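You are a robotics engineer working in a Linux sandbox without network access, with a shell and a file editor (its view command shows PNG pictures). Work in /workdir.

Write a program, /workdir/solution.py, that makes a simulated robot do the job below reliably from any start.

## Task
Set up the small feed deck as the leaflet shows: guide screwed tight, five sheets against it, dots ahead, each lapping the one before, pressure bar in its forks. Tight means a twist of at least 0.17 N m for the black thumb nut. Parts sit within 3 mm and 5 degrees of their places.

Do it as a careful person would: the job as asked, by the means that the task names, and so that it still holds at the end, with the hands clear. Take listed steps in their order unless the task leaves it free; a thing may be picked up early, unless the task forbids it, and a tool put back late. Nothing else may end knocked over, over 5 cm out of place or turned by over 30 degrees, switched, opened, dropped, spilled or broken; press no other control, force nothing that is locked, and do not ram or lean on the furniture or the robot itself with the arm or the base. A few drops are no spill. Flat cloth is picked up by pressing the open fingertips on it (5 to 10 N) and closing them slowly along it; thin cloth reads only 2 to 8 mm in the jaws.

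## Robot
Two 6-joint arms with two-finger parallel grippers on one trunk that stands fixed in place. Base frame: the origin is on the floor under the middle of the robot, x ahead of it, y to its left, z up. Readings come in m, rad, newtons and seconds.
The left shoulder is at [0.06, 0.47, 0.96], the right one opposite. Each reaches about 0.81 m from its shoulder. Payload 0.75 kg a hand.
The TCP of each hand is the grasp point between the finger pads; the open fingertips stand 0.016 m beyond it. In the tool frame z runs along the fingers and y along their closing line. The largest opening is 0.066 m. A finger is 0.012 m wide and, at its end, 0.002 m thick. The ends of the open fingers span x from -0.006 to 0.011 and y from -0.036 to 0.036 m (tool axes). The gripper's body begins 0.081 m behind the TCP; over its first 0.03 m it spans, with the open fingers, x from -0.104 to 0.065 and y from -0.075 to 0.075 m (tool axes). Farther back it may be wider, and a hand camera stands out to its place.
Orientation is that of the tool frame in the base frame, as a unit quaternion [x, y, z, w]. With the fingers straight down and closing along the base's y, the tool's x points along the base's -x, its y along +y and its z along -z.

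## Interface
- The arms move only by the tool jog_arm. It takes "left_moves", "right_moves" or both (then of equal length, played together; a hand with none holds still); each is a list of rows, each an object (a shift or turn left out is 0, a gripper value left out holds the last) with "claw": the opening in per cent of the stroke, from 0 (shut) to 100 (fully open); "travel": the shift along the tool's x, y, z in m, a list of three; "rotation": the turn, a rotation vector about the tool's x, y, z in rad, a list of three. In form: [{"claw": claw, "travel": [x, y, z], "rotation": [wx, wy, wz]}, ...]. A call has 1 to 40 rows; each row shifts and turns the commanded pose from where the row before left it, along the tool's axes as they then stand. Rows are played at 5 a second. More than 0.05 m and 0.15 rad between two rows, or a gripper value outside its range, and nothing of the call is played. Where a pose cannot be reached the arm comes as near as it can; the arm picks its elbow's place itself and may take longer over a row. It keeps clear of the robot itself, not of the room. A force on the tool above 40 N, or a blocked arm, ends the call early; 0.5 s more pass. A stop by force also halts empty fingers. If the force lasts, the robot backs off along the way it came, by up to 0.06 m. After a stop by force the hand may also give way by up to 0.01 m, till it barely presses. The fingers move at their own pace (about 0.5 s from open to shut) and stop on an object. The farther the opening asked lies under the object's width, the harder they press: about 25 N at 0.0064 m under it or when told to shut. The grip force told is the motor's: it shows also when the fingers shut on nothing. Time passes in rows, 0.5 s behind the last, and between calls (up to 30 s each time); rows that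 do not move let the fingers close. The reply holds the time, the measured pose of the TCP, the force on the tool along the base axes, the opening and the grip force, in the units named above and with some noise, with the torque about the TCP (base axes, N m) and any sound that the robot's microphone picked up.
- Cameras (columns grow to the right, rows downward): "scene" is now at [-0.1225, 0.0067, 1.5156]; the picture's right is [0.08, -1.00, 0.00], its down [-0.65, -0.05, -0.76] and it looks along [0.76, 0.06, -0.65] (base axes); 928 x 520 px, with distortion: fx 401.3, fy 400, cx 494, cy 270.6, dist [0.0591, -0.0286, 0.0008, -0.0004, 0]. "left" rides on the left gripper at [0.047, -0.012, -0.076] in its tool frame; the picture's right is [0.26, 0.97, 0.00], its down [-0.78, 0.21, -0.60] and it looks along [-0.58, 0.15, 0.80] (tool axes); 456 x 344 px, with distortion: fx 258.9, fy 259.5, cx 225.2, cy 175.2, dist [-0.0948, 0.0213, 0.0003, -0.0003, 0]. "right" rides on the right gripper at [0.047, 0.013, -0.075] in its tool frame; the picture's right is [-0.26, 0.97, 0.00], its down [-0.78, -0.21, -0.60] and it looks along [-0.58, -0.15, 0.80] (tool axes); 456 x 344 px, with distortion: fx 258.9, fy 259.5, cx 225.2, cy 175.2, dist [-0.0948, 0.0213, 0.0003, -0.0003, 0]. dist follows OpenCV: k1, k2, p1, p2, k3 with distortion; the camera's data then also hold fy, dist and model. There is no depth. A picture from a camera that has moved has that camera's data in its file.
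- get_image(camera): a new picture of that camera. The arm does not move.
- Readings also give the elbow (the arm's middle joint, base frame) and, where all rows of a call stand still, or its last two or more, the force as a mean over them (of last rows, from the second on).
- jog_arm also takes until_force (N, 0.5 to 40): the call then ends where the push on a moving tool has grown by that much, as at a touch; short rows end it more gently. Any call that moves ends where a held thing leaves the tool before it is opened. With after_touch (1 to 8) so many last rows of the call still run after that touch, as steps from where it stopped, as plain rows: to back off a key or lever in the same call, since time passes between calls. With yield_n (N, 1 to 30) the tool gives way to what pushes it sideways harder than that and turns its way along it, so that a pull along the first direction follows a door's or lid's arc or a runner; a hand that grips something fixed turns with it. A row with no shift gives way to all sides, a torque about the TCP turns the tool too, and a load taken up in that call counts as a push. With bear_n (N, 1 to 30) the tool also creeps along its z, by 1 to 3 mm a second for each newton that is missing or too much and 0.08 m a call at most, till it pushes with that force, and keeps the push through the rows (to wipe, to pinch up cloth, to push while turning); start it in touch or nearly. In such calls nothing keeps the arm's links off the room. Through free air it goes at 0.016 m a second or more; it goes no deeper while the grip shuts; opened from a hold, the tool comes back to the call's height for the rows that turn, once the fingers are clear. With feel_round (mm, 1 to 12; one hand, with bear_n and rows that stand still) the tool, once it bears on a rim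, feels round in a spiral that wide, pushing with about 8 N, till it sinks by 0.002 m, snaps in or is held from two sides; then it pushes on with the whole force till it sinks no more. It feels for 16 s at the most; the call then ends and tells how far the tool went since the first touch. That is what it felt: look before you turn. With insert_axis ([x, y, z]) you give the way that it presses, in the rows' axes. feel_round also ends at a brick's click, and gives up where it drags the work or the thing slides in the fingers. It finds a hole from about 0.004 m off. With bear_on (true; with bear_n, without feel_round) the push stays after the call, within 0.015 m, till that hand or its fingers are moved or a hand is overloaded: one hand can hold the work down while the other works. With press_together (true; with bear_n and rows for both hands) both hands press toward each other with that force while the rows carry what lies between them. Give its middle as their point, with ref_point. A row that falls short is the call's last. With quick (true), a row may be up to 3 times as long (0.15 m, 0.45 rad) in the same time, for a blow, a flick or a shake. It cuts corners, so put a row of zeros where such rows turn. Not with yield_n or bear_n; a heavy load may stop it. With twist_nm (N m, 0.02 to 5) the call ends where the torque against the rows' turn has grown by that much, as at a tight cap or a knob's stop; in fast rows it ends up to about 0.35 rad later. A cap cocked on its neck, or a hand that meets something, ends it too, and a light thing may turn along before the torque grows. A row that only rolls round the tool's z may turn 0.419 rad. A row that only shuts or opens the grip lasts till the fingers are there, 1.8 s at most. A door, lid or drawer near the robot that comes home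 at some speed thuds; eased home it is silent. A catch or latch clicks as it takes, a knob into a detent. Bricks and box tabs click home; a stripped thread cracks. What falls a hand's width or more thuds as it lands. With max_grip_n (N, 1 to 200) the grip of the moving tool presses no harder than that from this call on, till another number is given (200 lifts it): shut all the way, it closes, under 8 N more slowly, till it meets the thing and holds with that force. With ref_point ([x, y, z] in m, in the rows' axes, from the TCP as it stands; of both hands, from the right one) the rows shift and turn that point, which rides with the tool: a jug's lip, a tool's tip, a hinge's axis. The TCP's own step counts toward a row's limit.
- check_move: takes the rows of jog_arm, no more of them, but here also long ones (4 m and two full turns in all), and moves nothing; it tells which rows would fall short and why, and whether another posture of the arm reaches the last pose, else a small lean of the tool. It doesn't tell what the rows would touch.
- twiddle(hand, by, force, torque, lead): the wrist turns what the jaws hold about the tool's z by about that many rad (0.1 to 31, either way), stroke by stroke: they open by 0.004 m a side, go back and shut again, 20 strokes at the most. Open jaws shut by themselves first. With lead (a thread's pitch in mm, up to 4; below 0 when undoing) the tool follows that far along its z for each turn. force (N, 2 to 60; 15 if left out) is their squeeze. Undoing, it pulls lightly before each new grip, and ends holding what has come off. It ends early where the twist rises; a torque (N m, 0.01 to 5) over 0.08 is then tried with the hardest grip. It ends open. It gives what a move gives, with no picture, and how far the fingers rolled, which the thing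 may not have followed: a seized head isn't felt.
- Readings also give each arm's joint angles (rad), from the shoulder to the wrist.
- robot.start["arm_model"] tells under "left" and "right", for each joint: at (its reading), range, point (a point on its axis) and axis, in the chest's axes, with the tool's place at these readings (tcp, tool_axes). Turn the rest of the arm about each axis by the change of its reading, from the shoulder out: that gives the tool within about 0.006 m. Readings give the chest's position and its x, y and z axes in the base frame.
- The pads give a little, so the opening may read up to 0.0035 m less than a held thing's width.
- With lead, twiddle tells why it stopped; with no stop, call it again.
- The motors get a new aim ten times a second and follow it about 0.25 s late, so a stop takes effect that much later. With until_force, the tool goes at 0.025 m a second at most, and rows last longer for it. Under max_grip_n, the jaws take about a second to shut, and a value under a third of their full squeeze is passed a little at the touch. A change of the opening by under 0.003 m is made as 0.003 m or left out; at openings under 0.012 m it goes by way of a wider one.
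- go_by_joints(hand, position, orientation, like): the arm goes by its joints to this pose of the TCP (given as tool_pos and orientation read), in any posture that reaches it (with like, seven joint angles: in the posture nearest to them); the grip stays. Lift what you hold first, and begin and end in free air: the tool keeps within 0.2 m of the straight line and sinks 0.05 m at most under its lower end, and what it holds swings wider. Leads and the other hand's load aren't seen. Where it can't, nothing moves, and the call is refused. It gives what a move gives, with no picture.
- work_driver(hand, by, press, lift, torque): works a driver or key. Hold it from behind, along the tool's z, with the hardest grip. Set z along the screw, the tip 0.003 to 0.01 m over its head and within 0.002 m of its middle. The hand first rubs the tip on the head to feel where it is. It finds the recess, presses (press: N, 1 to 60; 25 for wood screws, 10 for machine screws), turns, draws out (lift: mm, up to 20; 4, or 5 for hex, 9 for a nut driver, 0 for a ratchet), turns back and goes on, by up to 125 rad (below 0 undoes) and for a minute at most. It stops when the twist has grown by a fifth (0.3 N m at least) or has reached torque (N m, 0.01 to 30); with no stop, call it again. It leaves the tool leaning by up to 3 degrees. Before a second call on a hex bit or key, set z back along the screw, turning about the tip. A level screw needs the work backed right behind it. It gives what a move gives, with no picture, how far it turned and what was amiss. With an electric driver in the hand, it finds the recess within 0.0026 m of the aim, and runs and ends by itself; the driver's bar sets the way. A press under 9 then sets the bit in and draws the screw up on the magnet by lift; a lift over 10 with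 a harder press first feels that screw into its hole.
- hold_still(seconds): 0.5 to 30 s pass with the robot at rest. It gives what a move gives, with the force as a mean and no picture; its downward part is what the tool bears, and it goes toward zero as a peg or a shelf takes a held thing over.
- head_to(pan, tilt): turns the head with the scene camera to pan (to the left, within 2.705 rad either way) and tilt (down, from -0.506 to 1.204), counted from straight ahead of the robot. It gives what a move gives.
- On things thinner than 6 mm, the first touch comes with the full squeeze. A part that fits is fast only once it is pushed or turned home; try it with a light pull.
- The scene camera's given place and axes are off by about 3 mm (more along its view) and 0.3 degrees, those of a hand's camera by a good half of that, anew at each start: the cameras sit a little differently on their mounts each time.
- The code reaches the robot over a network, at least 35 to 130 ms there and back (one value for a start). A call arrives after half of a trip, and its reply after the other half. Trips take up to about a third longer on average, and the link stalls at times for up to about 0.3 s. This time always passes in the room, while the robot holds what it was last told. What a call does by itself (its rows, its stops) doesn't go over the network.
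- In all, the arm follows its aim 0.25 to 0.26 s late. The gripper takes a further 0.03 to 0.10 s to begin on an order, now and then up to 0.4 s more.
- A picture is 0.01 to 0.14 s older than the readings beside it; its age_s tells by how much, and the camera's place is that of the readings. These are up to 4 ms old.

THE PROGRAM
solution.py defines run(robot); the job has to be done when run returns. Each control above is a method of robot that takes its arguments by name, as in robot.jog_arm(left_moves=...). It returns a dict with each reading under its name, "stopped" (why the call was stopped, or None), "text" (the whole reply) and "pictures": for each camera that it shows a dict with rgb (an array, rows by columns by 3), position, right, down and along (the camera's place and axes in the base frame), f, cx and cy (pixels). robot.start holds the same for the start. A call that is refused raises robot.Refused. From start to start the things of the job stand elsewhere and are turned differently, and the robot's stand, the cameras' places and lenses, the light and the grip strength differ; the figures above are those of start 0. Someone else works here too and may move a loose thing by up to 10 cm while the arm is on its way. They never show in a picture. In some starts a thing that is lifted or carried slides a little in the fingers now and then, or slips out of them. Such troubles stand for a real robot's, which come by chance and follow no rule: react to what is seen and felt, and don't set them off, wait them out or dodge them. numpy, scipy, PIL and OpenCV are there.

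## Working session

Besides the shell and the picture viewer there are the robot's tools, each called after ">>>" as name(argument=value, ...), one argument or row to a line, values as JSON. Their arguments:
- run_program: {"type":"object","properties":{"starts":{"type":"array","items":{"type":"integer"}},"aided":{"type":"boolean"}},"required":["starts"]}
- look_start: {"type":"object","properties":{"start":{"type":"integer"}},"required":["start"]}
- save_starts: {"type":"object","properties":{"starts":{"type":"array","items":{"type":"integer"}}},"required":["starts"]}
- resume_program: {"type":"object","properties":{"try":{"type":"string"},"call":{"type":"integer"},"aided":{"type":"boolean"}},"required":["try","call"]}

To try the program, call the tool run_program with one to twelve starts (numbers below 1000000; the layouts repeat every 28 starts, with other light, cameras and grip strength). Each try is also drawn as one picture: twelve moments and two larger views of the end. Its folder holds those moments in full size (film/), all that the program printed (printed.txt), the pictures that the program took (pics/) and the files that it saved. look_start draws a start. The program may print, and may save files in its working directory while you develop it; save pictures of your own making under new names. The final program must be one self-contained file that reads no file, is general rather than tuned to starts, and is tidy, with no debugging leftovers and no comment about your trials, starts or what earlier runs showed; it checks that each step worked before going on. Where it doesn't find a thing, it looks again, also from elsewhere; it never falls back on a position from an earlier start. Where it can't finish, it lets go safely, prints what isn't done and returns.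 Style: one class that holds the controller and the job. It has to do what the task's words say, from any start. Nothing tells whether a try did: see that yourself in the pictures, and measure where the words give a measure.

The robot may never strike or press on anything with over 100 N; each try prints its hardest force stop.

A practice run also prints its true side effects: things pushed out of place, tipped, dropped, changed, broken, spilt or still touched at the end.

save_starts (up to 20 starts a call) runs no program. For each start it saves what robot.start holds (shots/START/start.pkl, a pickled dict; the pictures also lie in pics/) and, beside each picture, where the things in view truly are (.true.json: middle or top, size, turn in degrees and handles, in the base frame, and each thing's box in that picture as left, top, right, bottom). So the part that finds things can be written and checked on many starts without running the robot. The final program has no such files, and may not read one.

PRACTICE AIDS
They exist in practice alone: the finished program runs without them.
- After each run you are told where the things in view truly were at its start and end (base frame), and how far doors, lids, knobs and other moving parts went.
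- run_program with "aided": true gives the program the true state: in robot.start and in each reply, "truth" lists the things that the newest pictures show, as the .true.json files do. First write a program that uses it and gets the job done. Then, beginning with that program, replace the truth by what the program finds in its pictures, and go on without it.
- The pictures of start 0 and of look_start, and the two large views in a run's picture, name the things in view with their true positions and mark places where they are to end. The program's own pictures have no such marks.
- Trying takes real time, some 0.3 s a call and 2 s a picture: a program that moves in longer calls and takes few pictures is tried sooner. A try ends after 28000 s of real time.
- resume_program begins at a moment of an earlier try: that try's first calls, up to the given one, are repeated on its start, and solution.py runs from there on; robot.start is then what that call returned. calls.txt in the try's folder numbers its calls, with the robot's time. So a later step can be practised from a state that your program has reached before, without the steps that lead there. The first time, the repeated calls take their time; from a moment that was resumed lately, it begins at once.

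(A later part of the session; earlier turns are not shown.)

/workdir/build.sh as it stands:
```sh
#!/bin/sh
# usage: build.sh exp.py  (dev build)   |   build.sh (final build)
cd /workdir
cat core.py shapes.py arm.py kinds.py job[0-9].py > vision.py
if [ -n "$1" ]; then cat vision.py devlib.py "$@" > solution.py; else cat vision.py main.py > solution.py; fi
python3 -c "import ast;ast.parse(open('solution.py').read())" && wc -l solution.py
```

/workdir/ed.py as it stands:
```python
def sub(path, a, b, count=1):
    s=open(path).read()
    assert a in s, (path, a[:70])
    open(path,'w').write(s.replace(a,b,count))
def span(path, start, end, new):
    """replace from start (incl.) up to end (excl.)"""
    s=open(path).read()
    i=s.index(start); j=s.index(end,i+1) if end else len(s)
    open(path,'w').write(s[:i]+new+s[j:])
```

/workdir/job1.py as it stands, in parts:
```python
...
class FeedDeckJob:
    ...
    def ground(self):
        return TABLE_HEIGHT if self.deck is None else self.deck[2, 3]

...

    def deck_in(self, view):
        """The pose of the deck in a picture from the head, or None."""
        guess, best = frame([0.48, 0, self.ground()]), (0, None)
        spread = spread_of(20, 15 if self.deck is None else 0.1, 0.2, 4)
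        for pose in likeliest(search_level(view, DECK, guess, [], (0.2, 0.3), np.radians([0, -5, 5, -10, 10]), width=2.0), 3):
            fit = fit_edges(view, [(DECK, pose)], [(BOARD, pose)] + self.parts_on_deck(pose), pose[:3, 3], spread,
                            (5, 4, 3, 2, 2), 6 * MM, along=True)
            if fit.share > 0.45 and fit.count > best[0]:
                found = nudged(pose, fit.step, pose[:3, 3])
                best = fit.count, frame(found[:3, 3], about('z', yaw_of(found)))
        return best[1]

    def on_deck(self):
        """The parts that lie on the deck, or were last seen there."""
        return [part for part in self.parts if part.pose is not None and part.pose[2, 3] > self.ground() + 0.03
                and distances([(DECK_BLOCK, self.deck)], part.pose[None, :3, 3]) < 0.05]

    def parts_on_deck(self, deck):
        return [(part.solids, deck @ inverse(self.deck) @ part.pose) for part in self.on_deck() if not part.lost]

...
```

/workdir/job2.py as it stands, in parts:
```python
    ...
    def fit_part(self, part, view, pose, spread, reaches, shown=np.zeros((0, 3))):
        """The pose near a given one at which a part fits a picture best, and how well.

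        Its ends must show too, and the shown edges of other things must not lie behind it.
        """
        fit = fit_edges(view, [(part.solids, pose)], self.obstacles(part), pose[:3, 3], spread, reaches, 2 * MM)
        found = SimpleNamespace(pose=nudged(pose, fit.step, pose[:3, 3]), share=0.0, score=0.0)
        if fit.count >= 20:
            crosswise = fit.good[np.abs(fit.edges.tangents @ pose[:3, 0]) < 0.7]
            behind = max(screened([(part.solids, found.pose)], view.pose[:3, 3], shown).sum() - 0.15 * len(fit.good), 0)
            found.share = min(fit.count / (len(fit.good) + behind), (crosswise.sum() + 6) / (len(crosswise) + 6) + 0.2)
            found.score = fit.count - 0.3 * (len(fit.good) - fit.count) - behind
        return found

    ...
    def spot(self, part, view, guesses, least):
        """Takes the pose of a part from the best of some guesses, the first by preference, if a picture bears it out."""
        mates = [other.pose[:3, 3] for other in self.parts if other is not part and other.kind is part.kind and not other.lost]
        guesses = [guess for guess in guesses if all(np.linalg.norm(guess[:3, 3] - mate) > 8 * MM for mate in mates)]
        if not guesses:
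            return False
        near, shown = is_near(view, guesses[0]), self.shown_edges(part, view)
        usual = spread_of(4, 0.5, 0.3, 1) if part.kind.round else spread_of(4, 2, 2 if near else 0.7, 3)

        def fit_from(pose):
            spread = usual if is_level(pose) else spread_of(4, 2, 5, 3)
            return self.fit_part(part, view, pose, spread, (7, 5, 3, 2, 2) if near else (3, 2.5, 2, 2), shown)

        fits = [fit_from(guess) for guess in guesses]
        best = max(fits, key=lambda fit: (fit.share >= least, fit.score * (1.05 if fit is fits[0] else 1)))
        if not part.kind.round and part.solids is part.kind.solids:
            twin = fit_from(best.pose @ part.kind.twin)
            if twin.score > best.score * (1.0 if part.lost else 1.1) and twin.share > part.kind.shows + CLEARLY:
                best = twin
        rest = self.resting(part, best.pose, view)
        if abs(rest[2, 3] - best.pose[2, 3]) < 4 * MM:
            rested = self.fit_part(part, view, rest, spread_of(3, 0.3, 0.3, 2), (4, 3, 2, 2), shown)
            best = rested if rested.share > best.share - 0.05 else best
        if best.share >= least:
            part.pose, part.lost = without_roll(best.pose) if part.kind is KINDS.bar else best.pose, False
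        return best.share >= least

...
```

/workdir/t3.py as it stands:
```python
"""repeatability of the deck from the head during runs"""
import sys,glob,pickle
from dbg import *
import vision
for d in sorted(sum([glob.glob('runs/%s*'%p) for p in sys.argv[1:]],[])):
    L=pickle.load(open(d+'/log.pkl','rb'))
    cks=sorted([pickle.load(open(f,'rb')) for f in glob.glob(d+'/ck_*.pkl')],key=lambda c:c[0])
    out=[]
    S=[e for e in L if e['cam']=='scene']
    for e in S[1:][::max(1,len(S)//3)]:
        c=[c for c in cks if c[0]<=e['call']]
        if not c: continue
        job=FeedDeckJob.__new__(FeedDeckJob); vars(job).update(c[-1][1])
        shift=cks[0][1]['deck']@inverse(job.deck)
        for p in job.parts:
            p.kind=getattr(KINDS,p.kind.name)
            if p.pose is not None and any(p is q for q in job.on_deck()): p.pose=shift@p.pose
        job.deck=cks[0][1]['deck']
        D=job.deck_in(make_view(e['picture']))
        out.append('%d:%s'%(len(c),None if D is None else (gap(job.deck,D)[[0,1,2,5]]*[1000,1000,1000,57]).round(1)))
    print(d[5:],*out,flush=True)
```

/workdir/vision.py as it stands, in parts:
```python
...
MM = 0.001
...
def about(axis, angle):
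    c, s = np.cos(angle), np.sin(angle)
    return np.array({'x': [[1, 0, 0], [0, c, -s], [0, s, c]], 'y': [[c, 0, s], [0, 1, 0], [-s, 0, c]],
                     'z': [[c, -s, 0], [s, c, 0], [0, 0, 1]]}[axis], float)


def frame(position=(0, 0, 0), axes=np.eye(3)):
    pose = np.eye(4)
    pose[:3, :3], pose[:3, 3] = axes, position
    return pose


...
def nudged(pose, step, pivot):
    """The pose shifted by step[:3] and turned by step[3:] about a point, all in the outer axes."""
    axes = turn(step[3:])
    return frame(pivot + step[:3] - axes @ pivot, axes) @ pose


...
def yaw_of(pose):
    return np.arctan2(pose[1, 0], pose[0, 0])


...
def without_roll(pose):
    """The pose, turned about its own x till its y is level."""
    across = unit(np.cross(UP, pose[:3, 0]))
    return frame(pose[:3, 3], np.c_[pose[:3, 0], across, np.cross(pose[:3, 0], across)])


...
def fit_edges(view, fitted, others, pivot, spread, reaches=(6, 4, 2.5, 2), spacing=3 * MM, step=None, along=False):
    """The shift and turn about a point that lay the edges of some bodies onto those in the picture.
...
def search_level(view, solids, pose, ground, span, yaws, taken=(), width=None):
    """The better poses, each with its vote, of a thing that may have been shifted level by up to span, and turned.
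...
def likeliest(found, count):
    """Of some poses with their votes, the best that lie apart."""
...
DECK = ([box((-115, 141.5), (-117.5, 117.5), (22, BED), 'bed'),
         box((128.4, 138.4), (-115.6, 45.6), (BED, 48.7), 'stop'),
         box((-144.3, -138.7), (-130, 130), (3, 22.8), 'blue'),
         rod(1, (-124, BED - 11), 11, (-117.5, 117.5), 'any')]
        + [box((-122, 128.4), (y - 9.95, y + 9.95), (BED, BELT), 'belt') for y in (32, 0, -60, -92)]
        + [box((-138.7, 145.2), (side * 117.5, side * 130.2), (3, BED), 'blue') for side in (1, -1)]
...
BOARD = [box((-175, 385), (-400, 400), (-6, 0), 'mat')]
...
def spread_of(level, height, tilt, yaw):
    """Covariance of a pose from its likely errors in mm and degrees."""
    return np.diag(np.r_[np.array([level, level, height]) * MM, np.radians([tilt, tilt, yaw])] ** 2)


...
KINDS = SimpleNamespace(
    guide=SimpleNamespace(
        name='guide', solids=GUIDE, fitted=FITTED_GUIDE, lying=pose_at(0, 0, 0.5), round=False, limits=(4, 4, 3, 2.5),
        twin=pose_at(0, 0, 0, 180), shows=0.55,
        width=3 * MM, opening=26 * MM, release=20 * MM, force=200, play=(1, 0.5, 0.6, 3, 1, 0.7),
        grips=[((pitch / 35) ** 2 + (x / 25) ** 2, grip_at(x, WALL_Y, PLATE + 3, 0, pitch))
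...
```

```bash
cd /workdir && mv nt.py nts.py && python3 - <<'EOF'
from ed import sub, span
span('job1.py', "    def deck_in(self, view):", "    def on_deck(self):", '''    def deck_in(self, view):
        """The pose of the deck in a picture from the head, or None. Once it is known, its height stays."""
        known, best = [] if self.deck is None else [self.deck], (0, None)
        found = search_level(view, DECK, frame([0.48, 0, self.ground()]), [], (0.2, 0.3), np.radians([0, -5, 5, -10, 10]), width=2.0)
        for pose in known + likeliest(found, 3):
            fit = fit_edges(view, [(DECK, pose)], [(BOARD, pose)] + self.parts_on_deck(pose), pose[:3, 3],
                            spread_of(20, 0.1 if known else 15, 0.2, 4), (5, 4, 3, 2, 2), 6 * MM, along=True)
            if fit.share > 0.45 and fit.count > 1.05 * best[0]:
                pose = nudged(pose, fit.step, pose[:3, 3])
                best = fit.count, frame(pose[:3, 3], about('z', yaw_of(pose)))
        return best[1]

''')
EOF
./build.sh full.py; time python3 t3.py 044_start37 044_start43 043
```

```text
2039 solution.py
043_start15 3:[ 0. -0. -0.  0.] 4:[-0.1  0.1 -0.   0.1] 10:[-0.4  0.1 -0.   0.1] 13:[-0.2  0.   0.   0.2]
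043_start18 1:[-0.1  0.  -0.   0. ] 4:[-0.   0.1  0.  -0. ] 4:[ 0.   0.1  0.  -0. ] 13:[-0.1  0.  -0.   0.1]
043_start31 1:[-0.1  0.1 -0.   0. ] 4:[-0.1  0.2 -0.   0. ] 11:[-0.4  0.2 -0.   0. ] 13:[-0.3  0.2 -0.   0. ]
043_start40 1:[ 0.3 -0.  -0.  -0. ] 3:[ 0.3 -0.  -0.  -0. ] 10:[-0.5  0.2 -0.   0. ] 13:[-0.6  0.3 -0.   0. ]
043_start44 11:[-0.9  0.5  0.   0.1] 13:[-1.   0.5  0.   0.1]
043_start49 13:[-0.4  0.2 -0.  -0. ]
043_start51 13:[ 0.1  0.3  0.  -0. ]
043_start56 4:[ 0.1 -0.2 -0.  -0. ] 4:[ 0.1 -0.2 -0.  -0. ] 11:[-0.5 -0.3 -0.   0. ] 13:[-0.3 -0.2 -0.   0. ]
044_start37 1:[-0. -0. -0.  0.] 2:[-0.1 -0.   0.   0. ] 4:[-0.1 -0.1 -0.  -0. ] 13:[ 0.1 -0.2  0.   0. ]
044_start43 3:[ 0.1  0.1 -0.   0. ] 7:[0.3 0.2 0.  0. ] 11:[ 0.1  0.2 -0.  -0. ]
real	1m46.269s
user	1m47.598s
sys	0m4.060s
```

```bash
cd /workdir && python3 - <<'EOF'
from ed import sub, span
sub('job2.py', """        found = SimpleNamespace(pose=nudged(pose, fit.step, pose[:3, 3]), share=0.0, score=0.0)
        if fit.count >= 20:
""", """        pose = nudged(pose, fit.step, pose[:3, 3])
        found = SimpleNamespace(pose=without_roll(pose) if part.kind is KINDS.bar else pose, share=0.0, score=0.0)
        if fit.count >= 20 and found.pose[2, 2] > 0.9:
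""")
sub('job2.py', """        Its ends must show too, and the shown edges of other things must not lie behind it.
""", """        It must not stand steeply, its ends must show too, and the shown edges of other things must not lie behind it.
""")
sub('job2.py', """            part.pose, part.lost = without_roll(best.pose) if part.kind is KINDS.bar else best.pose, False
""", """            part.pose, part.lost = best.pose, False
""")
EOF
./build.sh full.py
```

```text
2040 solution.py
```

>>> run_program(
  starts=[100,101,102,103,104,105,106,107,108,109,110,111],
  aided=false,
)

```text
start 100: the program ran to its end; ended at 1609 s after 890 calls; force stops 0; side effects: none; picture: runs/047_start100/film.png
truly, at the start (base frame, m): small feed deck middle [0.493, 0.052, 0.774], turned -89.0 degrees; aluminium guide middle [0.493, -0.143, 0.746], turned -89.0 degrees; small tag sheet middle [0.423, 0.24, 0.746], turned 3.0 degrees; small tag sheet middle [0.421, 0.324, 0.746], turned 0.0 degrees; small tag sheet middle [0.419, 0.408, 0.746], turned 2.0 degrees; small tag sheet middle [0.602, 0.303, 0.746], turned -1.0 degrees; small tag sheet middle [0.599, 0.386, 0.746], turned 2.0 degrees; pressure bar middle [0.587, -0.296, 0.758], turned -4.0 degrees; black thumb nut middle [0.596, -0.227, 0.743], turned -91.0 degrees; black thumb nut middle [0.644, -0.208, 0.743], turned -27.0 degrees; feed deck board middle [0.598, 0.054, 0.742], turned -89.0 degrees
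truly, at the end (base frame, m): small feed deck middle [0.493, 0.052, 0.774], turned -88.0 degrees; aluminium guide middle [0.494, 0.13, 0.782], turned -88.0 degrees; small tag sheet middle [0.549, 0.023, 0.78], turned -86.0 degrees; small tag sheet middle [0.457, 0.021, 0.78], turned -88.0 degrees; small tag sheet middle [0.413, 0.019, 0.78], turned -88.0 degrees; small tag sheet middle [0.593, 0.025, 0.778], turned -89.0 degrees; small tag sheet middle [0.502, 0.021, 0.78], turned -88.0 degrees; pressure bar middle [0.601, 0.054, 0.802], turned -88.0 degrees; black thumb nut middle [0.538, 0.143, 0.782], turned -70.0 degrees; black thumb nut middle [0.413, 0.139, 0.782], turned 24.0 degrees; folded red t-shirt middle [0.481, -0.475, 0.761], turned -89.0 degrees; folded red t-shirt middle [0.48, -0.483, 0.74], turned -91.0 degrees
Setback: the sheet slipped out of the fingers.
Setback: the bar does not lie at its place.
Setback: no hand can take the bar to its place.
Setback: no hand can take the bar to its place.
Setback: no hand can take the bar to its place.
Setback: the sheet slipped out of the fingers.
Setback: the sheet slipped out of the fingers.
done [12] 
calls 890 pictures 181 cpu 248 t 1609

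start 101: the program ran to its end; ended at 991 s after 477 calls; force stops 0; side effects: none; picture: runs/047_start101/film.png
truly, at the start (base frame, m): small feed deck middle [0.377, 0.0, 0.774], turned -90.0 degrees; aluminium guide middle [0.372, -0.195, 0.746], turned -90.0 degrees; small tag sheet middle [0.312, 0.19, 0.746], turned 2.0 degrees; small tag sheet middle [0.312, 0.274, 0.746], turned -1.0 degrees; small tag sheet middle [0.312, 0.358, 0.746], turned 1.0 degrees; small tag sheet middle [0.492, 0.248, 0.746], turned -2.0 degrees; small tag sheet middle [0.492, 0.332, 0.746], turned 1.0 degrees; pressure bar middle [0.402, -0.349, 0.758], turned 0.0 degrees; black thumb nut middle [0.471, -0.288, 0.743], turned 28.0 degrees; black thumb nut middle [0.518, -0.182, 0.743], turned -121.0 degrees; feed deck board middle [0.482, 0.0, 0.742], turned -90.0 degrees; feed deck leaflet middle [0.658, 0.0, 0.869], turned -90.0 degrees
truly, at the end (base frame, m): small feed deck middle [0.377, 0.0, 0.774], turned -90.0 degrees; aluminium guide middle [0.378, 0.078, 0.782], turned -90.0 degrees; small tag sheet middle [0.432, -0.029, 0.78], turned -90.0 degrees; small tag sheet middle [0.476, -0.03, 0.778], turned -90.0 degrees; small tag sheet middle [0.341, -0.029, 0.78], turned -90.0 degrees; small tag sheet middle [0.296, -0.029, 0.78], turned -90.0 degrees; small tag sheet middle [0.385, -0.029, 0.78], turned -90.0 degrees; pressure bar middle [0.483, 0.0, 0.803], turned -90.0 degrees; black thumb nut middle [0.424, 0.09, 0.782], turned 78.0 degrees; black thumb nut middle [0.299, 0.09, 0.782], turned -86.0 degrees; folded red t-shirt middle [0.381, -0.525, 0.761], turned -89.0 degrees; folded red t-shirt middle [0.38, -0.533, 0.74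], turned -91.0 degrees
Setback: the nut slipped out of the fingers.
Setback: the sheet slipped out of the fingers.
done [12] 
calls 477 pictures 86 cpu 108 t 991

start 102: the program ran to its end; ended at 1360 s after 760 calls; force stops 0; side effects: none; picture: runs/047_start102/film.png
truly, at the start (base frame, m): small feed deck middle [0.493, -0.145, 0.774], turned -90.0 degrees; aluminium guide middle [0.488, -0.34, 0.746], turned -90.0 degrees; small tag sheet middle [0.429, 0.045, 0.746], turned 2.0 degrees; small tag sheet middle [0.429, 0.129, 0.746], turned -1.0 degrees; small tag sheet middle [0.429, 0.213, 0.746], turned 1.0 degrees; small tag sheet middle [0.609, 0.103, 0.746], turned -2.0 degrees; small tag sheet middle [0.609, 0.187, 0.746], turned 1.0 degrees; pressure bar middle [0.556, -0.495, 0.758], turned 179.0 degrees; black thumb nut middle [0.533, -0.425, 0.743], turned 86.0 degrees; black thumb nut middle [0.605, -0.406, 0.743], turned -3.0 degrees; feed deck board middle [0.598, -0.145, 0.742], turned -90.0 degrees; feed deck leaflet middle [0.774, -0.146, 0.869], turned -90.0 degrees
truly, at the end (base frame, m): small feed deck middle [0.493, -0.145, 0.774], turned -90.0 degrees; aluminium guide middle [0.495, -0.067, 0.782], turned -90.0 degrees; small tag sheet middle [0.593, -0.175, 0.778], turned -90.0 degrees; small tag sheet middle [0.547, -0.175, 0.78], turned -90.0 degrees; small tag sheet middle [0.503, -0.175, 0.78], turned -90.0 degrees; small tag sheet middle [0.413, -0.175, 0.78], turned -90.0 degrees; small tag sheet middle [0.458, -0.175, 0.78], turned -91.0 degrees; pressure bar middle [0.6, -0.145, 0.802], turned -90.0 degrees; black thumb nut middle [0.54, -0.055, 0.782], turned 124.0 degrees; black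 thumb nut middle [0.415, -0.055, 0.782], turned -33.0 degrees; folded red t-shirt middle [0.481, -0.675, 0.761], turned -89.0 degrees; folded red t-shirt middle [0.48, -0.683, 0.74], turned -91.0 degrees
Setback: the nut slipped out of the fingers.
Setback: the sheet slipped out of the fingers.
Setback: the sheet does not lie at its place.
Setback: the sheet slipped out of the fingers.
Setback: the left hand does not get where it should.
done [12] 
calls 760 pictures 127 cpu 196 t 1360

start 103: the program ran to its end; ended at 991 s after 460 calls; force stops 0; side effects: none; picture: runs/047_start103/film.png
truly, at the start (base frame, m): small feed deck middle [0.427, -0.05, 0.774], turned -90.0 degrees; aluminium guide middle [0.422, -0.245, 0.746], turned -90.0 degrees; small tag sheet middle [0.362, 0.14, 0.746], turned 2.0 degrees; small tag sheet middle [0.362, 0.224, 0.746], turned -1.0 degrees; small tag sheet middle [0.362, 0.308, 0.746], turned 1.0 degrees; small tag sheet middle [0.542, 0.198, 0.746], turned -2.0 degrees; small tag sheet middle [0.542, 0.282, 0.746], turned 1.0 degrees; pressure bar middle [0.452, -0.399, 0.758], turned 0.0 degrees; black thumb nut middle [0.505, -0.334, 0.743], turned -106.0 degrees; black thumb nut middle [0.584, -0.3, 0.743], turned -174.0 degrees; feed deck board middle [0.532, -0.05, 0.742], turned -90.0 degrees; feed deck leaflet middle [0.708, -0.05, 0.869], turned -90.0 degrees
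truly, at the end (base frame, m): small feed deck middle [0.427, -0.05, 0.774], turned -90.0 degrees; aluminium guide middle [0.428, 0.029, 0.782], turned -89.0 degrees; small tag sheet middle [0.436, -0.079, 0.78], turned -90.0 degrees; small tag sheet middle [0.391, -0.08, 0.78], turned -90.0 degrees; small tag sheet middle [0.346, -0.08, 0.78], turned -90.0 degrees; small tag sheet middle [0.526, -0.08, 0.778], turned -90.0 degrees; small tag sheet middle [0.482, -0.079, 0.78], turned -90.0 degrees; pressure bar middle [0.533, -0.051, 0.802], turned -90.0 degrees; black thumb nut middle [0.349, 0.04, 0.782], turned 11.0 degrees; black thumb nut middle [0.474, 0.04, 0.782], turned 86.0 degrees; folded red t-shirt middle [0.431, -0.575, 0.761], turned -89.0 degrees; folded red t-shirt middle [0.43, -0.583, 0.74], turned -91.0 degrees
Setback: the nut is no longer under the hand.
done [12] 
calls 460 pictures 78 cpu 105 t 991

start 104: the program ran to its end; ended at 1358 s after 733 calls; force stops 0; side effects: none; picture: runs/047_start104/film.png
truly, at the start (base frame, m): small feed deck middle [0.441, -0.044, 0.774], turned -91.0 degrees; aluminium guide middle [0.433, -0.239, 0.746], turned -91.0 degrees; small tag sheet middle [0.379, 0.147, 0.746], turned 1.0 degrees; small tag sheet middle [0.38, 0.231, 0.746], turned -2.0 degrees; small tag sheet middle [0.382, 0.315, 0.746], turned 0.0 degrees; small tag sheet middle [0.56, 0.202, 0.746], turned -3.0 degrees; small tag sheet middle [0.561, 0.286, 0.746], turned 0.0 degrees; pressure bar middle [0.46, -0.393, 0.758], turned -1.0 degrees; black thumb nut middle [0.272, -0.354, 0.743], turned 98.0 degrees; black thumb nut middle [0.59, -0.274, 0.743], turned 54.0 degrees; feed deck board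 middle [0.546, -0.046, 0.742], turned -91.0 degrees; feed deck leaflet middle [0.722, -0.048, 0.869], turned -91.0 degrees
truly, at the end (base frame, m): small feed deck middle [0.441, -0.044, 0.774], turned -91.0 degrees; aluminium guide middle [0.444, 0.035, 0.782], turned -90.0 degrees; small tag sheet middle [0.45, -0.073, 0.78], turned -91.0 degrees; small tag sheet middle [0.405, -0.073, 0.78], turned -91.0 degrees; small tag sheet middle [0.36, -0.072, 0.78], turned -91.0 degrees; small tag sheet middle [0.54, -0.074, 0.778], turned -91.0 degrees; small tag sheet middle [0.495, -0.075, 0.78], turned -90.0 degrees; pressure bar middle [0.549, -0.046, 0.802], turned -91.0 degrees; black thumb nut middle [0.364, 0.047, 0.782], turned -14.0 degrees; black thumb nut middle [0.489, 0.045, 0.782], turned 85.0 degrees; folded red t-shirt middle [0.431, -0.575, 0.761], turned -89.0 degrees; folded red t-shirt middle [0.43, -0.583, 0.74], turned -91.0 degrees
Setback: the nut does not come tight.
Setback: the nut is no longer under the hand.
done [12] 
calls 733 pictures 81 cpu 107 t 1358

start 105: the program ran to its end; ended at 1057 s after 539 calls; force stops 0; side effects: none; picture: runs/047_start105/film.png
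truly, at the start (base frame, m): small feed deck middle [0.482, 0.057, 0.774], turned -91.0 degrees; aluminium guide middle [0.473, -0.138, 0.746], turned -91.0 degrees; small tag sheet middle [0.42, 0.248, 0.746], turned 1.0 degrees; small tag sheet middle [0.421, 0.332, 0.746], turned -2.0 degrees; small tag sheet middle [0.423, 0.416, 0.746], turned 0.0 degrees; small tag sheet middle [0.601, 0.303, 0.746], turned -3.0 degrees; small tag sheet middle [0.602, 0.387, 0.746], turned 0.0 degrees; pressure bar middle [0.501, -0.292, 0.758], turned -1.0 degrees; black thumb nut middle [0.638, -0.233, 0.743], turned -155.0 degrees; black thumb nut middle [0.379, -0.228, 0.743], turned -43.0 degrees; feed deck board middle [0.587, 0.055, 0.742], turned -91.0 degrees
truly, at the end (base frame, m): small feed deck middle [0.481, 0.058, 0.774], turned -91.0 degrees; aluminium guide middle [0.484, 0.137, 0.782], turned -91.0 degrees; small tag sheet middle [0.399, 0.03, 0.78], turned -91.0 degrees; small tag sheet middle [0.49, 0.027, 0.78], turned -91.0 degrees; small tag sheet middle [0.445, 0.029, 0.78], turned -91.0 degrees; small tag sheet middle [0.58, 0.027, 0.778], turned -90.0 degrees; small tag sheet middle [0.535, 0.026, 0.78], turned -91.0 degrees; pressure bar middle [0.588, 0.056, 0.802], turned -91.0 degrees; black thumb nut middle [0.405, 0.149, 0.782], turned -103.0 degrees; black thumb nut middle [0.53, 0.147, 0.782], turned -112.0 degrees; folded red t-shirt middle [0.481, -0.475, 0.761], turned -89.0 degrees; folded red t-shirt middle [0.48, -0.483, 0.74], turned -91.0 degrees
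Setback: the nut is not where it should be.
Setback: the bar does not lie at its place.
done [12] 
calls 539 pictures 101 cpu 117 t 1057

start 106: the program ran to its end; ended at 1051 s after 506 calls; force stops 0; side effects: none; picture: runs/047_start106/film.png
truly, at the start (base frame, m): small feed deck middle [0.451, -0.041, 0.774], turned -92.0 degrees; aluminium guide middle [0.44, -0.236, 0.746], turned -92.0 degrees; small tag sheet middle [0.392, 0.151, 0.746], turned 0.0 degrees; small tag sheet middle [0.394, 0.235, 0.746], turned -3.0 degrees; small tag sheet middle [0.397, 0.319, 0.746], turned -1.0 degrees; small tag sheet middle [0.574, 0.203, 0.746], turned -4.0 degrees; small tag sheet middle [0.576, 0.287, 0.746], turned -1.0 degrees; pressure bar middle [0.465, -0.39, 0.758], turned -2.0 degrees; black thumb nut middle [0.286, -0.342, 0.743], turned 179.0 degrees; black thumb nut middle [0.562, -0.301, 0.743], turned -6.0 degrees; feed deck board middle [0.556, -0.044, 0.742], turned -92.0 degrees; feed deck leaflet middle [0.732, -0.05, 0.869], turned -92.0 degrees
truly, at the end (base frame, m): small feed deck middle [0.451, -0.041, 0.774], turned -92.0 degrees; aluminium guide middle [0.455, 0.038, 0.782], turned -91.0 degrees; small tag sheet middle [0.461, -0.071, 0.78], turned -91.0 degrees; small tag sheet middle [0.414, -0.108, 0.78], turned -92.0 degrees; small tag sheet middle [0.371, -0.068, 0.78], turned -92.0 degrees; small tag sheet middle [0.55, -0.074, 0.778], turned -92.0 degrees; small tag sheet middle [0.505, -0.073, 0.78], turned -91.0 degrees; pressure bar middle [0.557, -0.044, 0.802], turned -92.0 degrees; black thumb nut middle [0.376, 0.051, 0.782], turned 141.0 degrees; black thumb nut middle [0.501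, 0.048, 0.782], turned 12.0 degrees; folded red t-shirt middle [0.431, -0.575, 0.761], turned -89.0 degrees; folded red t-shirt middle [0.43, -0.583, 0.74], turned -91.0 degrees
Setback: the sheet slipped out of the fingers.
done [12] 
calls 506 pictures 86 cpu 126 t 1051

start 107: the program ran to its end; ended at 1082 s after 564 calls; force stops 0; side effects: none; picture: runs/047_start107/film.png
truly, at the start (base frame, m): small feed deck middle [0.527, -0.05, 0.774], turned -90.0 degrees; aluminium guide middle [0.522, -0.245, 0.746], turned -90.0 degrees; small tag sheet middle [0.462, 0.14, 0.746], turned 2.0 degrees; small tag sheet middle [0.462, 0.224, 0.746], turned -1.0 degrees; small tag sheet middle [0.462, 0.308, 0.746], turned 1.0 degrees; small tag sheet middle [0.642, 0.198, 0.746], turned -2.0 degrees; small tag sheet middle [0.642, 0.282, 0.746], turned 1.0 degrees; pressure bar middle [0.552, -0.399, 0.758], turned 0.0 degrees; black thumb nut middle [0.369, -0.262, 0.743], turned 38.0 degrees; black thumb nut middle [0.494, -0.328, 0.743], turned 109.0 degrees; feed deck board middle [0.632, -0.05, 0.742], turned -90.0 degrees
truly, at the end (base frame, m): small feed deck middle [0.527, -0.05, 0.774], turned -90.0 degrees; aluminium guide middle [0.529, 0.029, 0.782], turned -89.0 degrees; small tag sheet middle [0.445, -0.08, 0.78], turned -90.0 degrees; small tag sheet middle [0.491, -0.08, 0.78], turned -90.0 degrees; small tag sheet middle [0.626, -0.078, 0.778], turned -90.0 degrees; small tag sheet middle [0.536, -0.08, 0.78], turned -91.0 degrees; small tag sheet middle [0.582, -0.079, 0.78], turned -90.0 degrees; pressure bar middle [0.633, -0.051, 0.803], turned -90.0 degrees; black thumb nut middle [0.449, 0.04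, 0.782], turned 78.0 degrees; black thumb nut middle [0.574, 0.04, 0.782], turned -165.0 degrees; folded red t-shirt middle [0.531, -0.575, 0.761], turned -89.0 degrees; folded red t-shirt middle [0.53, -0.583, 0.74], turned -91.0 degrees
Setback: the left hand does not get where it should.
done [12] 
calls 564 pictures 84 cpu 119 t 1082

start 108: the program ran to its end; ended at 953 s after 425 calls; force stops 0; side effects: none; picture: runs/047_start108/film.png
truly, at the start (base frame, m): small feed deck middle [0.379, -0.001, 0.774], turned -90.0 degrees; aluminium guide middle [0.374, -0.196, 0.746], turned -90.0 degrees; small tag sheet middle [0.314, 0.189, 0.746], turned 2.0 degrees; small tag sheet middle [0.314, 0.273, 0.746], turned -1.0 degrees; small tag sheet middle [0.314, 0.357, 0.746], turned 1.0 degrees; small tag sheet middle [0.494, 0.247, 0.746], turned -2.0 degrees; small tag sheet middle [0.494, 0.331, 0.746], turned 1.0 degrees; pressure bar middle [0.403, -0.35, 0.758], turned 0.0 degrees; black thumb nut middle [0.532, -0.283, 0.743], turned 176.0 degrees; black thumb nut middle [0.247, -0.283, 0.743], turned -115.0 degrees; feed deck board middle [0.484, -0.001, 0.742], turned -90.0 degrees; feed deck leaflet middle [0.66, -0.001, 0.869], turned -90.0 degrees
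truly, at the end (base frame, m): small feed deck middle [0.378, 0.0, 0.774], turned -90.0 degrees; aluminium guide middle [0.38, 0.078, 0.782], turned -90.0 degrees; small tag sheet middle [0.388, -0.03, 0.78], turned -90.0 degrees; small tag sheet middle [0.432, -0.03, 0.78], turned -90.0 degrees; small tag sheet middle [0.343, -0.031, 0.78], turned -90.0 degrees; small tag sheet middle [0.298, -0.03, 0.78], turned -90.0 degrees; small tag sheet middle [0.478, -0.03, 0.778], turned -90.0 degrees; pressure bar middle [0.485, 0.001, 0.802], turned -90.0 degrees; black thumb nut middle [0.425, 0.09, 0.782], turned 17.0 degrees; black thumb nut middle [0.3, 0.09, 0.782], turned 118.0 degrees; folded red t-shirt middle [0.381, -0.525, 0.761], turned -89.0 degrees; folded red t-shirt middle [0.38, -0.533, 0.74], turned -91.0 degrees
Setback: the nut is no longer under the hand.
done [12] 
calls 425 pictures 78 cpu 103 t 953

start 109: the program ran to its end; ended at 1128 s after 501 calls; force stops 0; side effects: none; picture: runs/047_start109/film.png
truly, at the start (base frame, m): small feed deck middle [0.377, 0.0, 0.774], turned -90.0 degrees; aluminium guide middle [0.372, -0.195, 0.746], turned -90.0 degrees; small tag sheet middle [0.312, 0.19, 0.746], turned 2.0 degrees; small tag sheet middle [0.312, 0.274, 0.746], turned -1.0 degrees; small tag sheet middle [0.312, 0.358, 0.746], turned 1.0 degrees; small tag sheet middle [0.492, 0.248, 0.746], turned -2.0 degrees; small tag sheet middle [0.492, 0.332, 0.746], turned 1.0 degrees; pressure bar middle [0.402, -0.349, 0.758], turned 0.0 degrees; black thumb nut middle [0.229, -0.252, 0.743], turned -58.0 degrees; black thumb nut middle [0.533, -0.172, 0.743], turned -69.0 degrees; feed deck board middle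 [0.482, 0.0, 0.742], turned -90.0 degrees; feed deck leaflet middle [0.658, 0.0, 0.869], turned -90.0 degrees
truly, at the end (base frame, m): small feed deck middle [0.377, 0.0, 0.774], turned -90.0 degrees; aluminium guide middle [0.378, 0.078, 0.782], turned -90.0 degrees; small tag sheet middle [0.295, -0.03, 0.78], turned -90.0 degrees; small tag sheet middle [0.385, -0.03, 0.78], turned -90.0 degrees; small tag sheet middle [0.34, -0.03, 0.78], turned -90.0 degrees; small tag sheet middle [0.431, -0.03, 0.78], turned -90.0 degrees; small tag sheet middle [0.476, -0.03, 0.778], turned -91.0 degrees; pressure bar middle [0.484, 0.0, 0.802], turned -90.0 degrees; black thumb nut middle [0.299, 0.09, 0.782], turned -171.0 degrees; black thumb nut middle [0.424, 0.09, 0.782], turned -19.0 degrees; folded red t-shirt middle [0.381, -0.525, 0.761], turned -89.0 degrees; folded red t-shirt middle [0.38, -0.533, 0.74], turned -91.0 degrees
Setback: the nut is not where it should be.
Setback: the nut is no longer under the hand.
Setback: the nut is no longer under the hand.
Setback: the sheet slipped out of the fingers.
done [12] 
calls 501 pictures 99 cpu 146 t 1128

start 110: the program ran to its end; ended at 1032 s after 498 calls; force stops 0; side effects: none; picture: runs/047_start110/film.png
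truly, at the start (base frame, m): small feed deck middle [0.427, 0.0, 0.774], turned -90.0 degrees; aluminium guide middle [0.42, -0.172, 0.746], turned -90.0 degrees; small tag sheet middle [0.362, 0.19, 0.746], turned 2.0 degrees; small tag sheet middle [0.362, 0.274, 0.746], turned -1.0 degrees; small tag sheet middle [0.362, 0.358, 0.746], turned 1.0 degrees; small tag sheet middle [0.542, 0.248, 0.746], turned -2.0 degrees; small tag sheet middle [0.542, 0.332, 0.746], turned 1.0 degrees; pressure bar middle [0.452, -0.349, 0.758], turned 0.0 degrees; black thumb nut middle [0.588, -0.288, 0.743], turned -174.0 degrees; black thumb nut middle [0.418, -0.266, 0.743], turned -45.0 degrees; feed deck board middle [0.532, 0.0, 0.742], turned -90.0 degrees; feed deck leaflet middle [0.708, 0.0, 0.869], turned -90.0 degrees
truly, at the end (base frame, m): small feed deck middle [0.427, 0.0, 0.774], turned -90.0 degrees; aluminium guide middle [0.428, 0.079, 0.782], turned -90.0 degrees; small tag sheet middle [0.391, -0.03, 0.78], turned -90.0 degrees; small tag sheet middle [0.481, -0.03, 0.78], turned -90.0 degrees; small tag sheet middle [0.436, -0.029, 0.78], turned -90.0 degrees; small tag sheet middle [0.527, -0.029, 0.778], turned -90.0 degrees; small tag sheet middle [0.346, -0.03, 0.78], turned -90.0 degrees; pressure bar middle [0.535, 0.001, 0.802], turned -90.0 degrees; black thumb nut middle [0.474, 0.09, 0.782], turned -122.0 degrees; black thumb nut middle [0.349, 0.09, 0.782], turned -69.0 degrees; folded red t-shirt middle [0.43, -0.537, 0.761], turned -92.0 degrees; folded red t-shirt middle [0.43, -0.536, 0.74], turned -92.0 degrees
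Setback: the sheet slipped out of the fingers.
Setback: the bar slipped out of the fingers.
done [12] 
calls 498 pictures 93 cpu 131 t 1032

start 111: the program ran to its end; ended at 1216 s after 642 calls; force stops 0; side effects: none; picture: runs/047_start111/film.png
truly, at the start (base frame, m): small feed deck middle [0.475, -0.095, 0.774], turned -90.0 degrees; aluminium guide middle [0.47, -0.29, 0.746], turned -90.0 degrees; small tag sheet middle [0.41, 0.095, 0.746], turned 2.0 degrees; small tag sheet middle [0.41, 0.179, 0.746], turned -1.0 degrees; small tag sheet middle [0.41, 0.263, 0.746], turned 1.0 degrees; small tag sheet middle [0.59, 0.153, 0.746], turned -2.0 degrees; small tag sheet middle [0.59, 0.237, 0.746], turned 1.0 degrees; pressure bar middle [0.499, -0.444, 0.758], turned 0.0 degrees; black thumb nut middle [0.361, -0.344, 0.743], turned -10.0 degrees; black thumb nut middle [0.525, -0.361, 0.743], turned -149.0 degrees
truly, at the end (base frame, m): small feed deck middle [0.474, -0.095, 0.774], turned -90.0 degrees; aluminium guide middle [0.476, -0.017, 0.782], turned -90.0 degrees; small tag sheet middle [0.484, -0.124, 0.78], turned -90.0 degrees; small tag sheet middle [0.439, -0.125, 0.78], turned -90.0 degrees; small tag sheet middle [0.394, -0.124, 0.78], turned -90.0 degrees; small tag sheet middle [0.574, -0.125, 0.778], turned -90.0 degrees; small tag sheet middle [0.529, -0.125, 0.78], turned -90.0 degrees; pressure bar middle [0.581, -0.096, 0.802], turned -90.0 degrees; black thumb nut middle [0.396, -0.005, 0.782], turned -106.0 degrees; black thumb nut middle [0.521, -0.005, 0.782], turned -128.0 degrees; folded red t-shirt middle [0.481, -0.625, 0.761], turned -89.0 degrees; folded red t-shirt middle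 [0.48, -0.633, 0.74], turned -91.0 degrees
Setback: the turning of the nut was stopped: stopped in row 13 (left hand): the held thing left the tool; the commanded pose is now the measured one.
done [12] 
calls 642 pictures 79 cpu 108 t 1215
```

```bash
cd /workdir && ls runs/047_start106 runs/047_start106/film | head -50; grep -v "steer \|pic \|settle\|travel\|let_go" runs/047_start106/trace.txt | awk '/#### step 9/{f=1} f{print}' | sed 's/  */ /g' | cut -c1-170 | head -70
```

```text
runs/047_start106:
calls.txt
ck_1.pkl
ck_10.pkl
ck_11.pkl
ck_12.pkl
ck_13.pkl
ck_2.pkl
ck_3.pkl
ck_4.pkl
ck_5.pkl
ck_6.pkl
ck_7.pkl
ck_8.pkl
ck_9.pkl
film
film.png
log.pkl
pics
printed.txt
solution.py
trace.txt

runs/047_start106/film:
00_0s.png
01_66s.png
02_94s.png
03_137s.png
04_208s.png
05_265s.png
06_377s.png
07_474s.png
08_671s.png
09_869s.png
10_964s.png
11_1051s.png
#### step 9 sheet 4
 [361-361] lies_at False sheet [-63.58 273.98 9.11 0.23 -0.31 -0.93]
 [361-361] push_sheet False sheet [-63.58 273.98 9.11 0.23 -0.31 -0.93]
 [361-361] plan left cost 0.7 staged False grip [ -1.89 0. 15.71 0. 158. 0. ] end [-35.1 -29.8 47.03 6.53 -6.53 -89.83]
 [364-364] recognise True sheet [-63.86 273.85 9.21 0.07 -0.19 -1.13]
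 [361-373] pick 
 [374] jog_arm stopped: stopped in row 14 (left hand): the held thing left the tool; the commanded pose is now the measured one
Setback: the sheet slipped out of the fingers.
 [374-375] free_hands 
 [384-384] recognise True sheet [-71.38 141.98 33.52 -9.14 -7.1 -43.03]
 [380-384] search None sheet [-71.38 141.98 33.52 -9.14 -7.1 -43.03]
 [384-384] lies_at False sheet [-71.38 141.98 33.52 -9.14 -7.1 -43.03]
 [384-384] push_sheet False sheet [-71.38 141.98 33.52 -9.14 -7.1 -43.03]
 [384-384] plan left cost 2.1 staged False grip [-45.12 0. 15.02 0. 168. 0. ] end [-35.1 -29.8 47.03 6.53 -6.53 -89.83]
 [386-386] recognise True sheet [-73.2 143.52 36.25 -12.29 -5.52 -43.27]
 [384-394] pick 
 [395-396] check_hold None held [-37.16 -26.78 71.15 5.28 -5.55 -89.78] w 53.5 F [-4.6, 6.9, 0.6]
 [396-400] lower True held [-35.02 -32.16 54.02 6.71 -7.08 -89.65] w 53.5 F [-6.5, 9.6, 1.0]
 [400-401] check_hold None held [-34.79 -32.4 53.82 5.92 -6.23 -89.69] w 53.5 F [-6.5, 9.6, 1.0]
 [401-402] lower True held [-34.66 -31.37 49.55 6.38 -6.4 -89.94] w 53.5 F [2.4, -1.3, 5.7]
 [416-416] recognise False sheet [-34.75 -29.8 42.67 2.6 -2.6 -89.97]
 [418-418] recognise True sheet [-34.01 -30.31 42.8 2.87 -2.65 -90.07]
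 [413-418] lies_at True sheet [-34.01 -30.31 42.8 2.87 -2.65 -90.07]
 [420-420] recognise True sheet [100.14 -30.37 41.81 0.73 -0.79 -90.09]
 [418-420] lies_at True sheet [100.14 -30.37 41.81 0.73 -0.79 -90.09]
 [422-422] recognise True sheet [ 54.59 -30.45 43.47 4.11 -4.8 -89.65]
 [420-422] lies_at True sheet [ 54.59 -30.45 43.47 4.11 -4.8 -89.65]
 [424-424] recognise True sheet [ 10.73 -30.4 43.31 3.69 -3.99 -89.69]
 [422-424] lies_at True sheet [ 10.73 -30.4 43.31 3.69 -3.99 -89.69]
 [426-426] recognise False sheet [-34.75 -29.8 42.67 2.6 -2.6 -89.97]
 [428-428] recognise True sheet [-34.02 -30.42 42.93 2.65 -2.81 -90.08]
 [424-428] lies_at True sheet [-34.02 -30.42 42.93 2.65 -2.81 -90.08]
== checkpoint 10 at call 428, t 939
#### step 10 sheet 5
 [428-428] lies_at False sheet [-63.72 357.94 9.32 0.18 -0.45 1.05]
 [428-428] push_sheet False sheet [-63.72 357.94 9.32 0.18 -0.45 1.05]
 [428-428] plan left cost 0.6 staged False grip [-10.12 0. 15.02 0. 168. 0. ] end [-80.1 -29.8 47.03 6.53 -6.53 -89.83]
 [431-431] recognise True sheet [-63.62 357.94 9.34 0.05 -0.26 0.87]
 [428-438] pick 
 [439-440] check_hold None held [-84.68 -25.2 69.72 6.77 -5.19 -90.47] w 53.5 F [-5.9, 9.3, 0.2]
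 [440-446] lower True held [-78.61 -34.01 55.86 6.25 -7.13 -89.36] w 53.5 F [-0.9, 1.9, -2.4]
 [446-447] check_hold None held [-78.11 -33.76 55.93 6.28 -7.03 -89.43] w 53.5 F [-0.9, 1.9, -2.4]
 [447-449] lower True held [-79.28 -32.07 47.96 6.37 -7. -89.28] w 53.5 F [-2.9, 5.3, 0.8]
 [456-456] recognise True sheet [-79.06 -29.38 42.97 2.95 -2.91 -89.85]
 [453-456] lies_at True sheet [-79.06 -29.38 42.97 2.95 -2.91 -89.85]
== checkpoint 11 at call 456, t 983
#### step 11 the pressure bar in its forks
 [456-456] lies_at False bar [ 25.59 -348.79 21.5 0. -0.02 0.14]
 [456-456] plan right cost 0.6 staged False grip [ 30.3 0. 7.75 -0. -160. -0. ] end [107.3 0. 66. 6.28 -6.28 -89.84]
 [458-458] recognise True bar [ 25.45 -349.71 21.17 -0. 0.16 0.03]
 [456-466] pick 
 [467-468] check_hold None held [102.71 2.57 95.99 4.43 -7.67 -88.83] w 7.0 F [-1.3, -1.3, 1.1]
 [468-472] lower True held [106.35 0.84 88.18 5.89 -6.17 -89.73] w 7.0 F [-5.0, -3.2, -3.8]
 [472-473] check_hold None held [106.2 1.93 87.86 6.06 -6.01 -89.86] w 7.0 F [-5.0, -3.2, -3.8]
 [473-477] lower True held [106.8 -0.11 78.94 5.6 -5.86 -90.02] w 7.0 F [-8.6, -6.5, -0.9]
 [477-483] lower True held [107.45 0.23 69.08 6.01 -6.07 -89.97] w 7.0 F [5.0, 3.2, -0.9]
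 [489-489] recognise True bar [106.96 0.45 66.35 0.64 0.64 -89.34]
 [487-489] lies_at True bar [106.96 0.45 66.35 0.64 0.64 -89.34]
== checkpoint 12 at call 489, t 1023
#### step 12 the last check of the sheets and the bar
 [491-491] recognise True sheet [100.32 -30.33 41.69 -0.25 -0.21 -89.78]
 [489-491] lies_at True sheet [100.32 -30.33 41.69 -0.25 -0.21 -89.78]
 [493-493] recognise True sheet [ 54.77 -30.42 43.29 4.25 -4.61 -89.39]
 [491-493] lies_at True sheet [ 54.77 -30.42 43.29 4.25 -4.61 -89.39]
 [495-495] recognise True sheet [ 10.68 -30.4 43.46 3.74 -4.12 -89.77]
 [493-495] lies_at True sheet [ 10.68 -30.4 43.46 3.74 -4.12 -89.77]
 [497-497] recognise False sheet [-34.75 -29.8 42.67 2.6 -2.6 -89.97]
 [499-499] recognise True sheet [-34.6 -31.38 44.35 3.47 -4.91 -90.35]
 [495-499] lies_at True sheet [-34.6 -31.38 44.35 3.47 -4.91 -90.35]
 [501-501] recognise True sheet [-79.55 -29.55 43.86 2.17 -3.2 -90.1 ]
```

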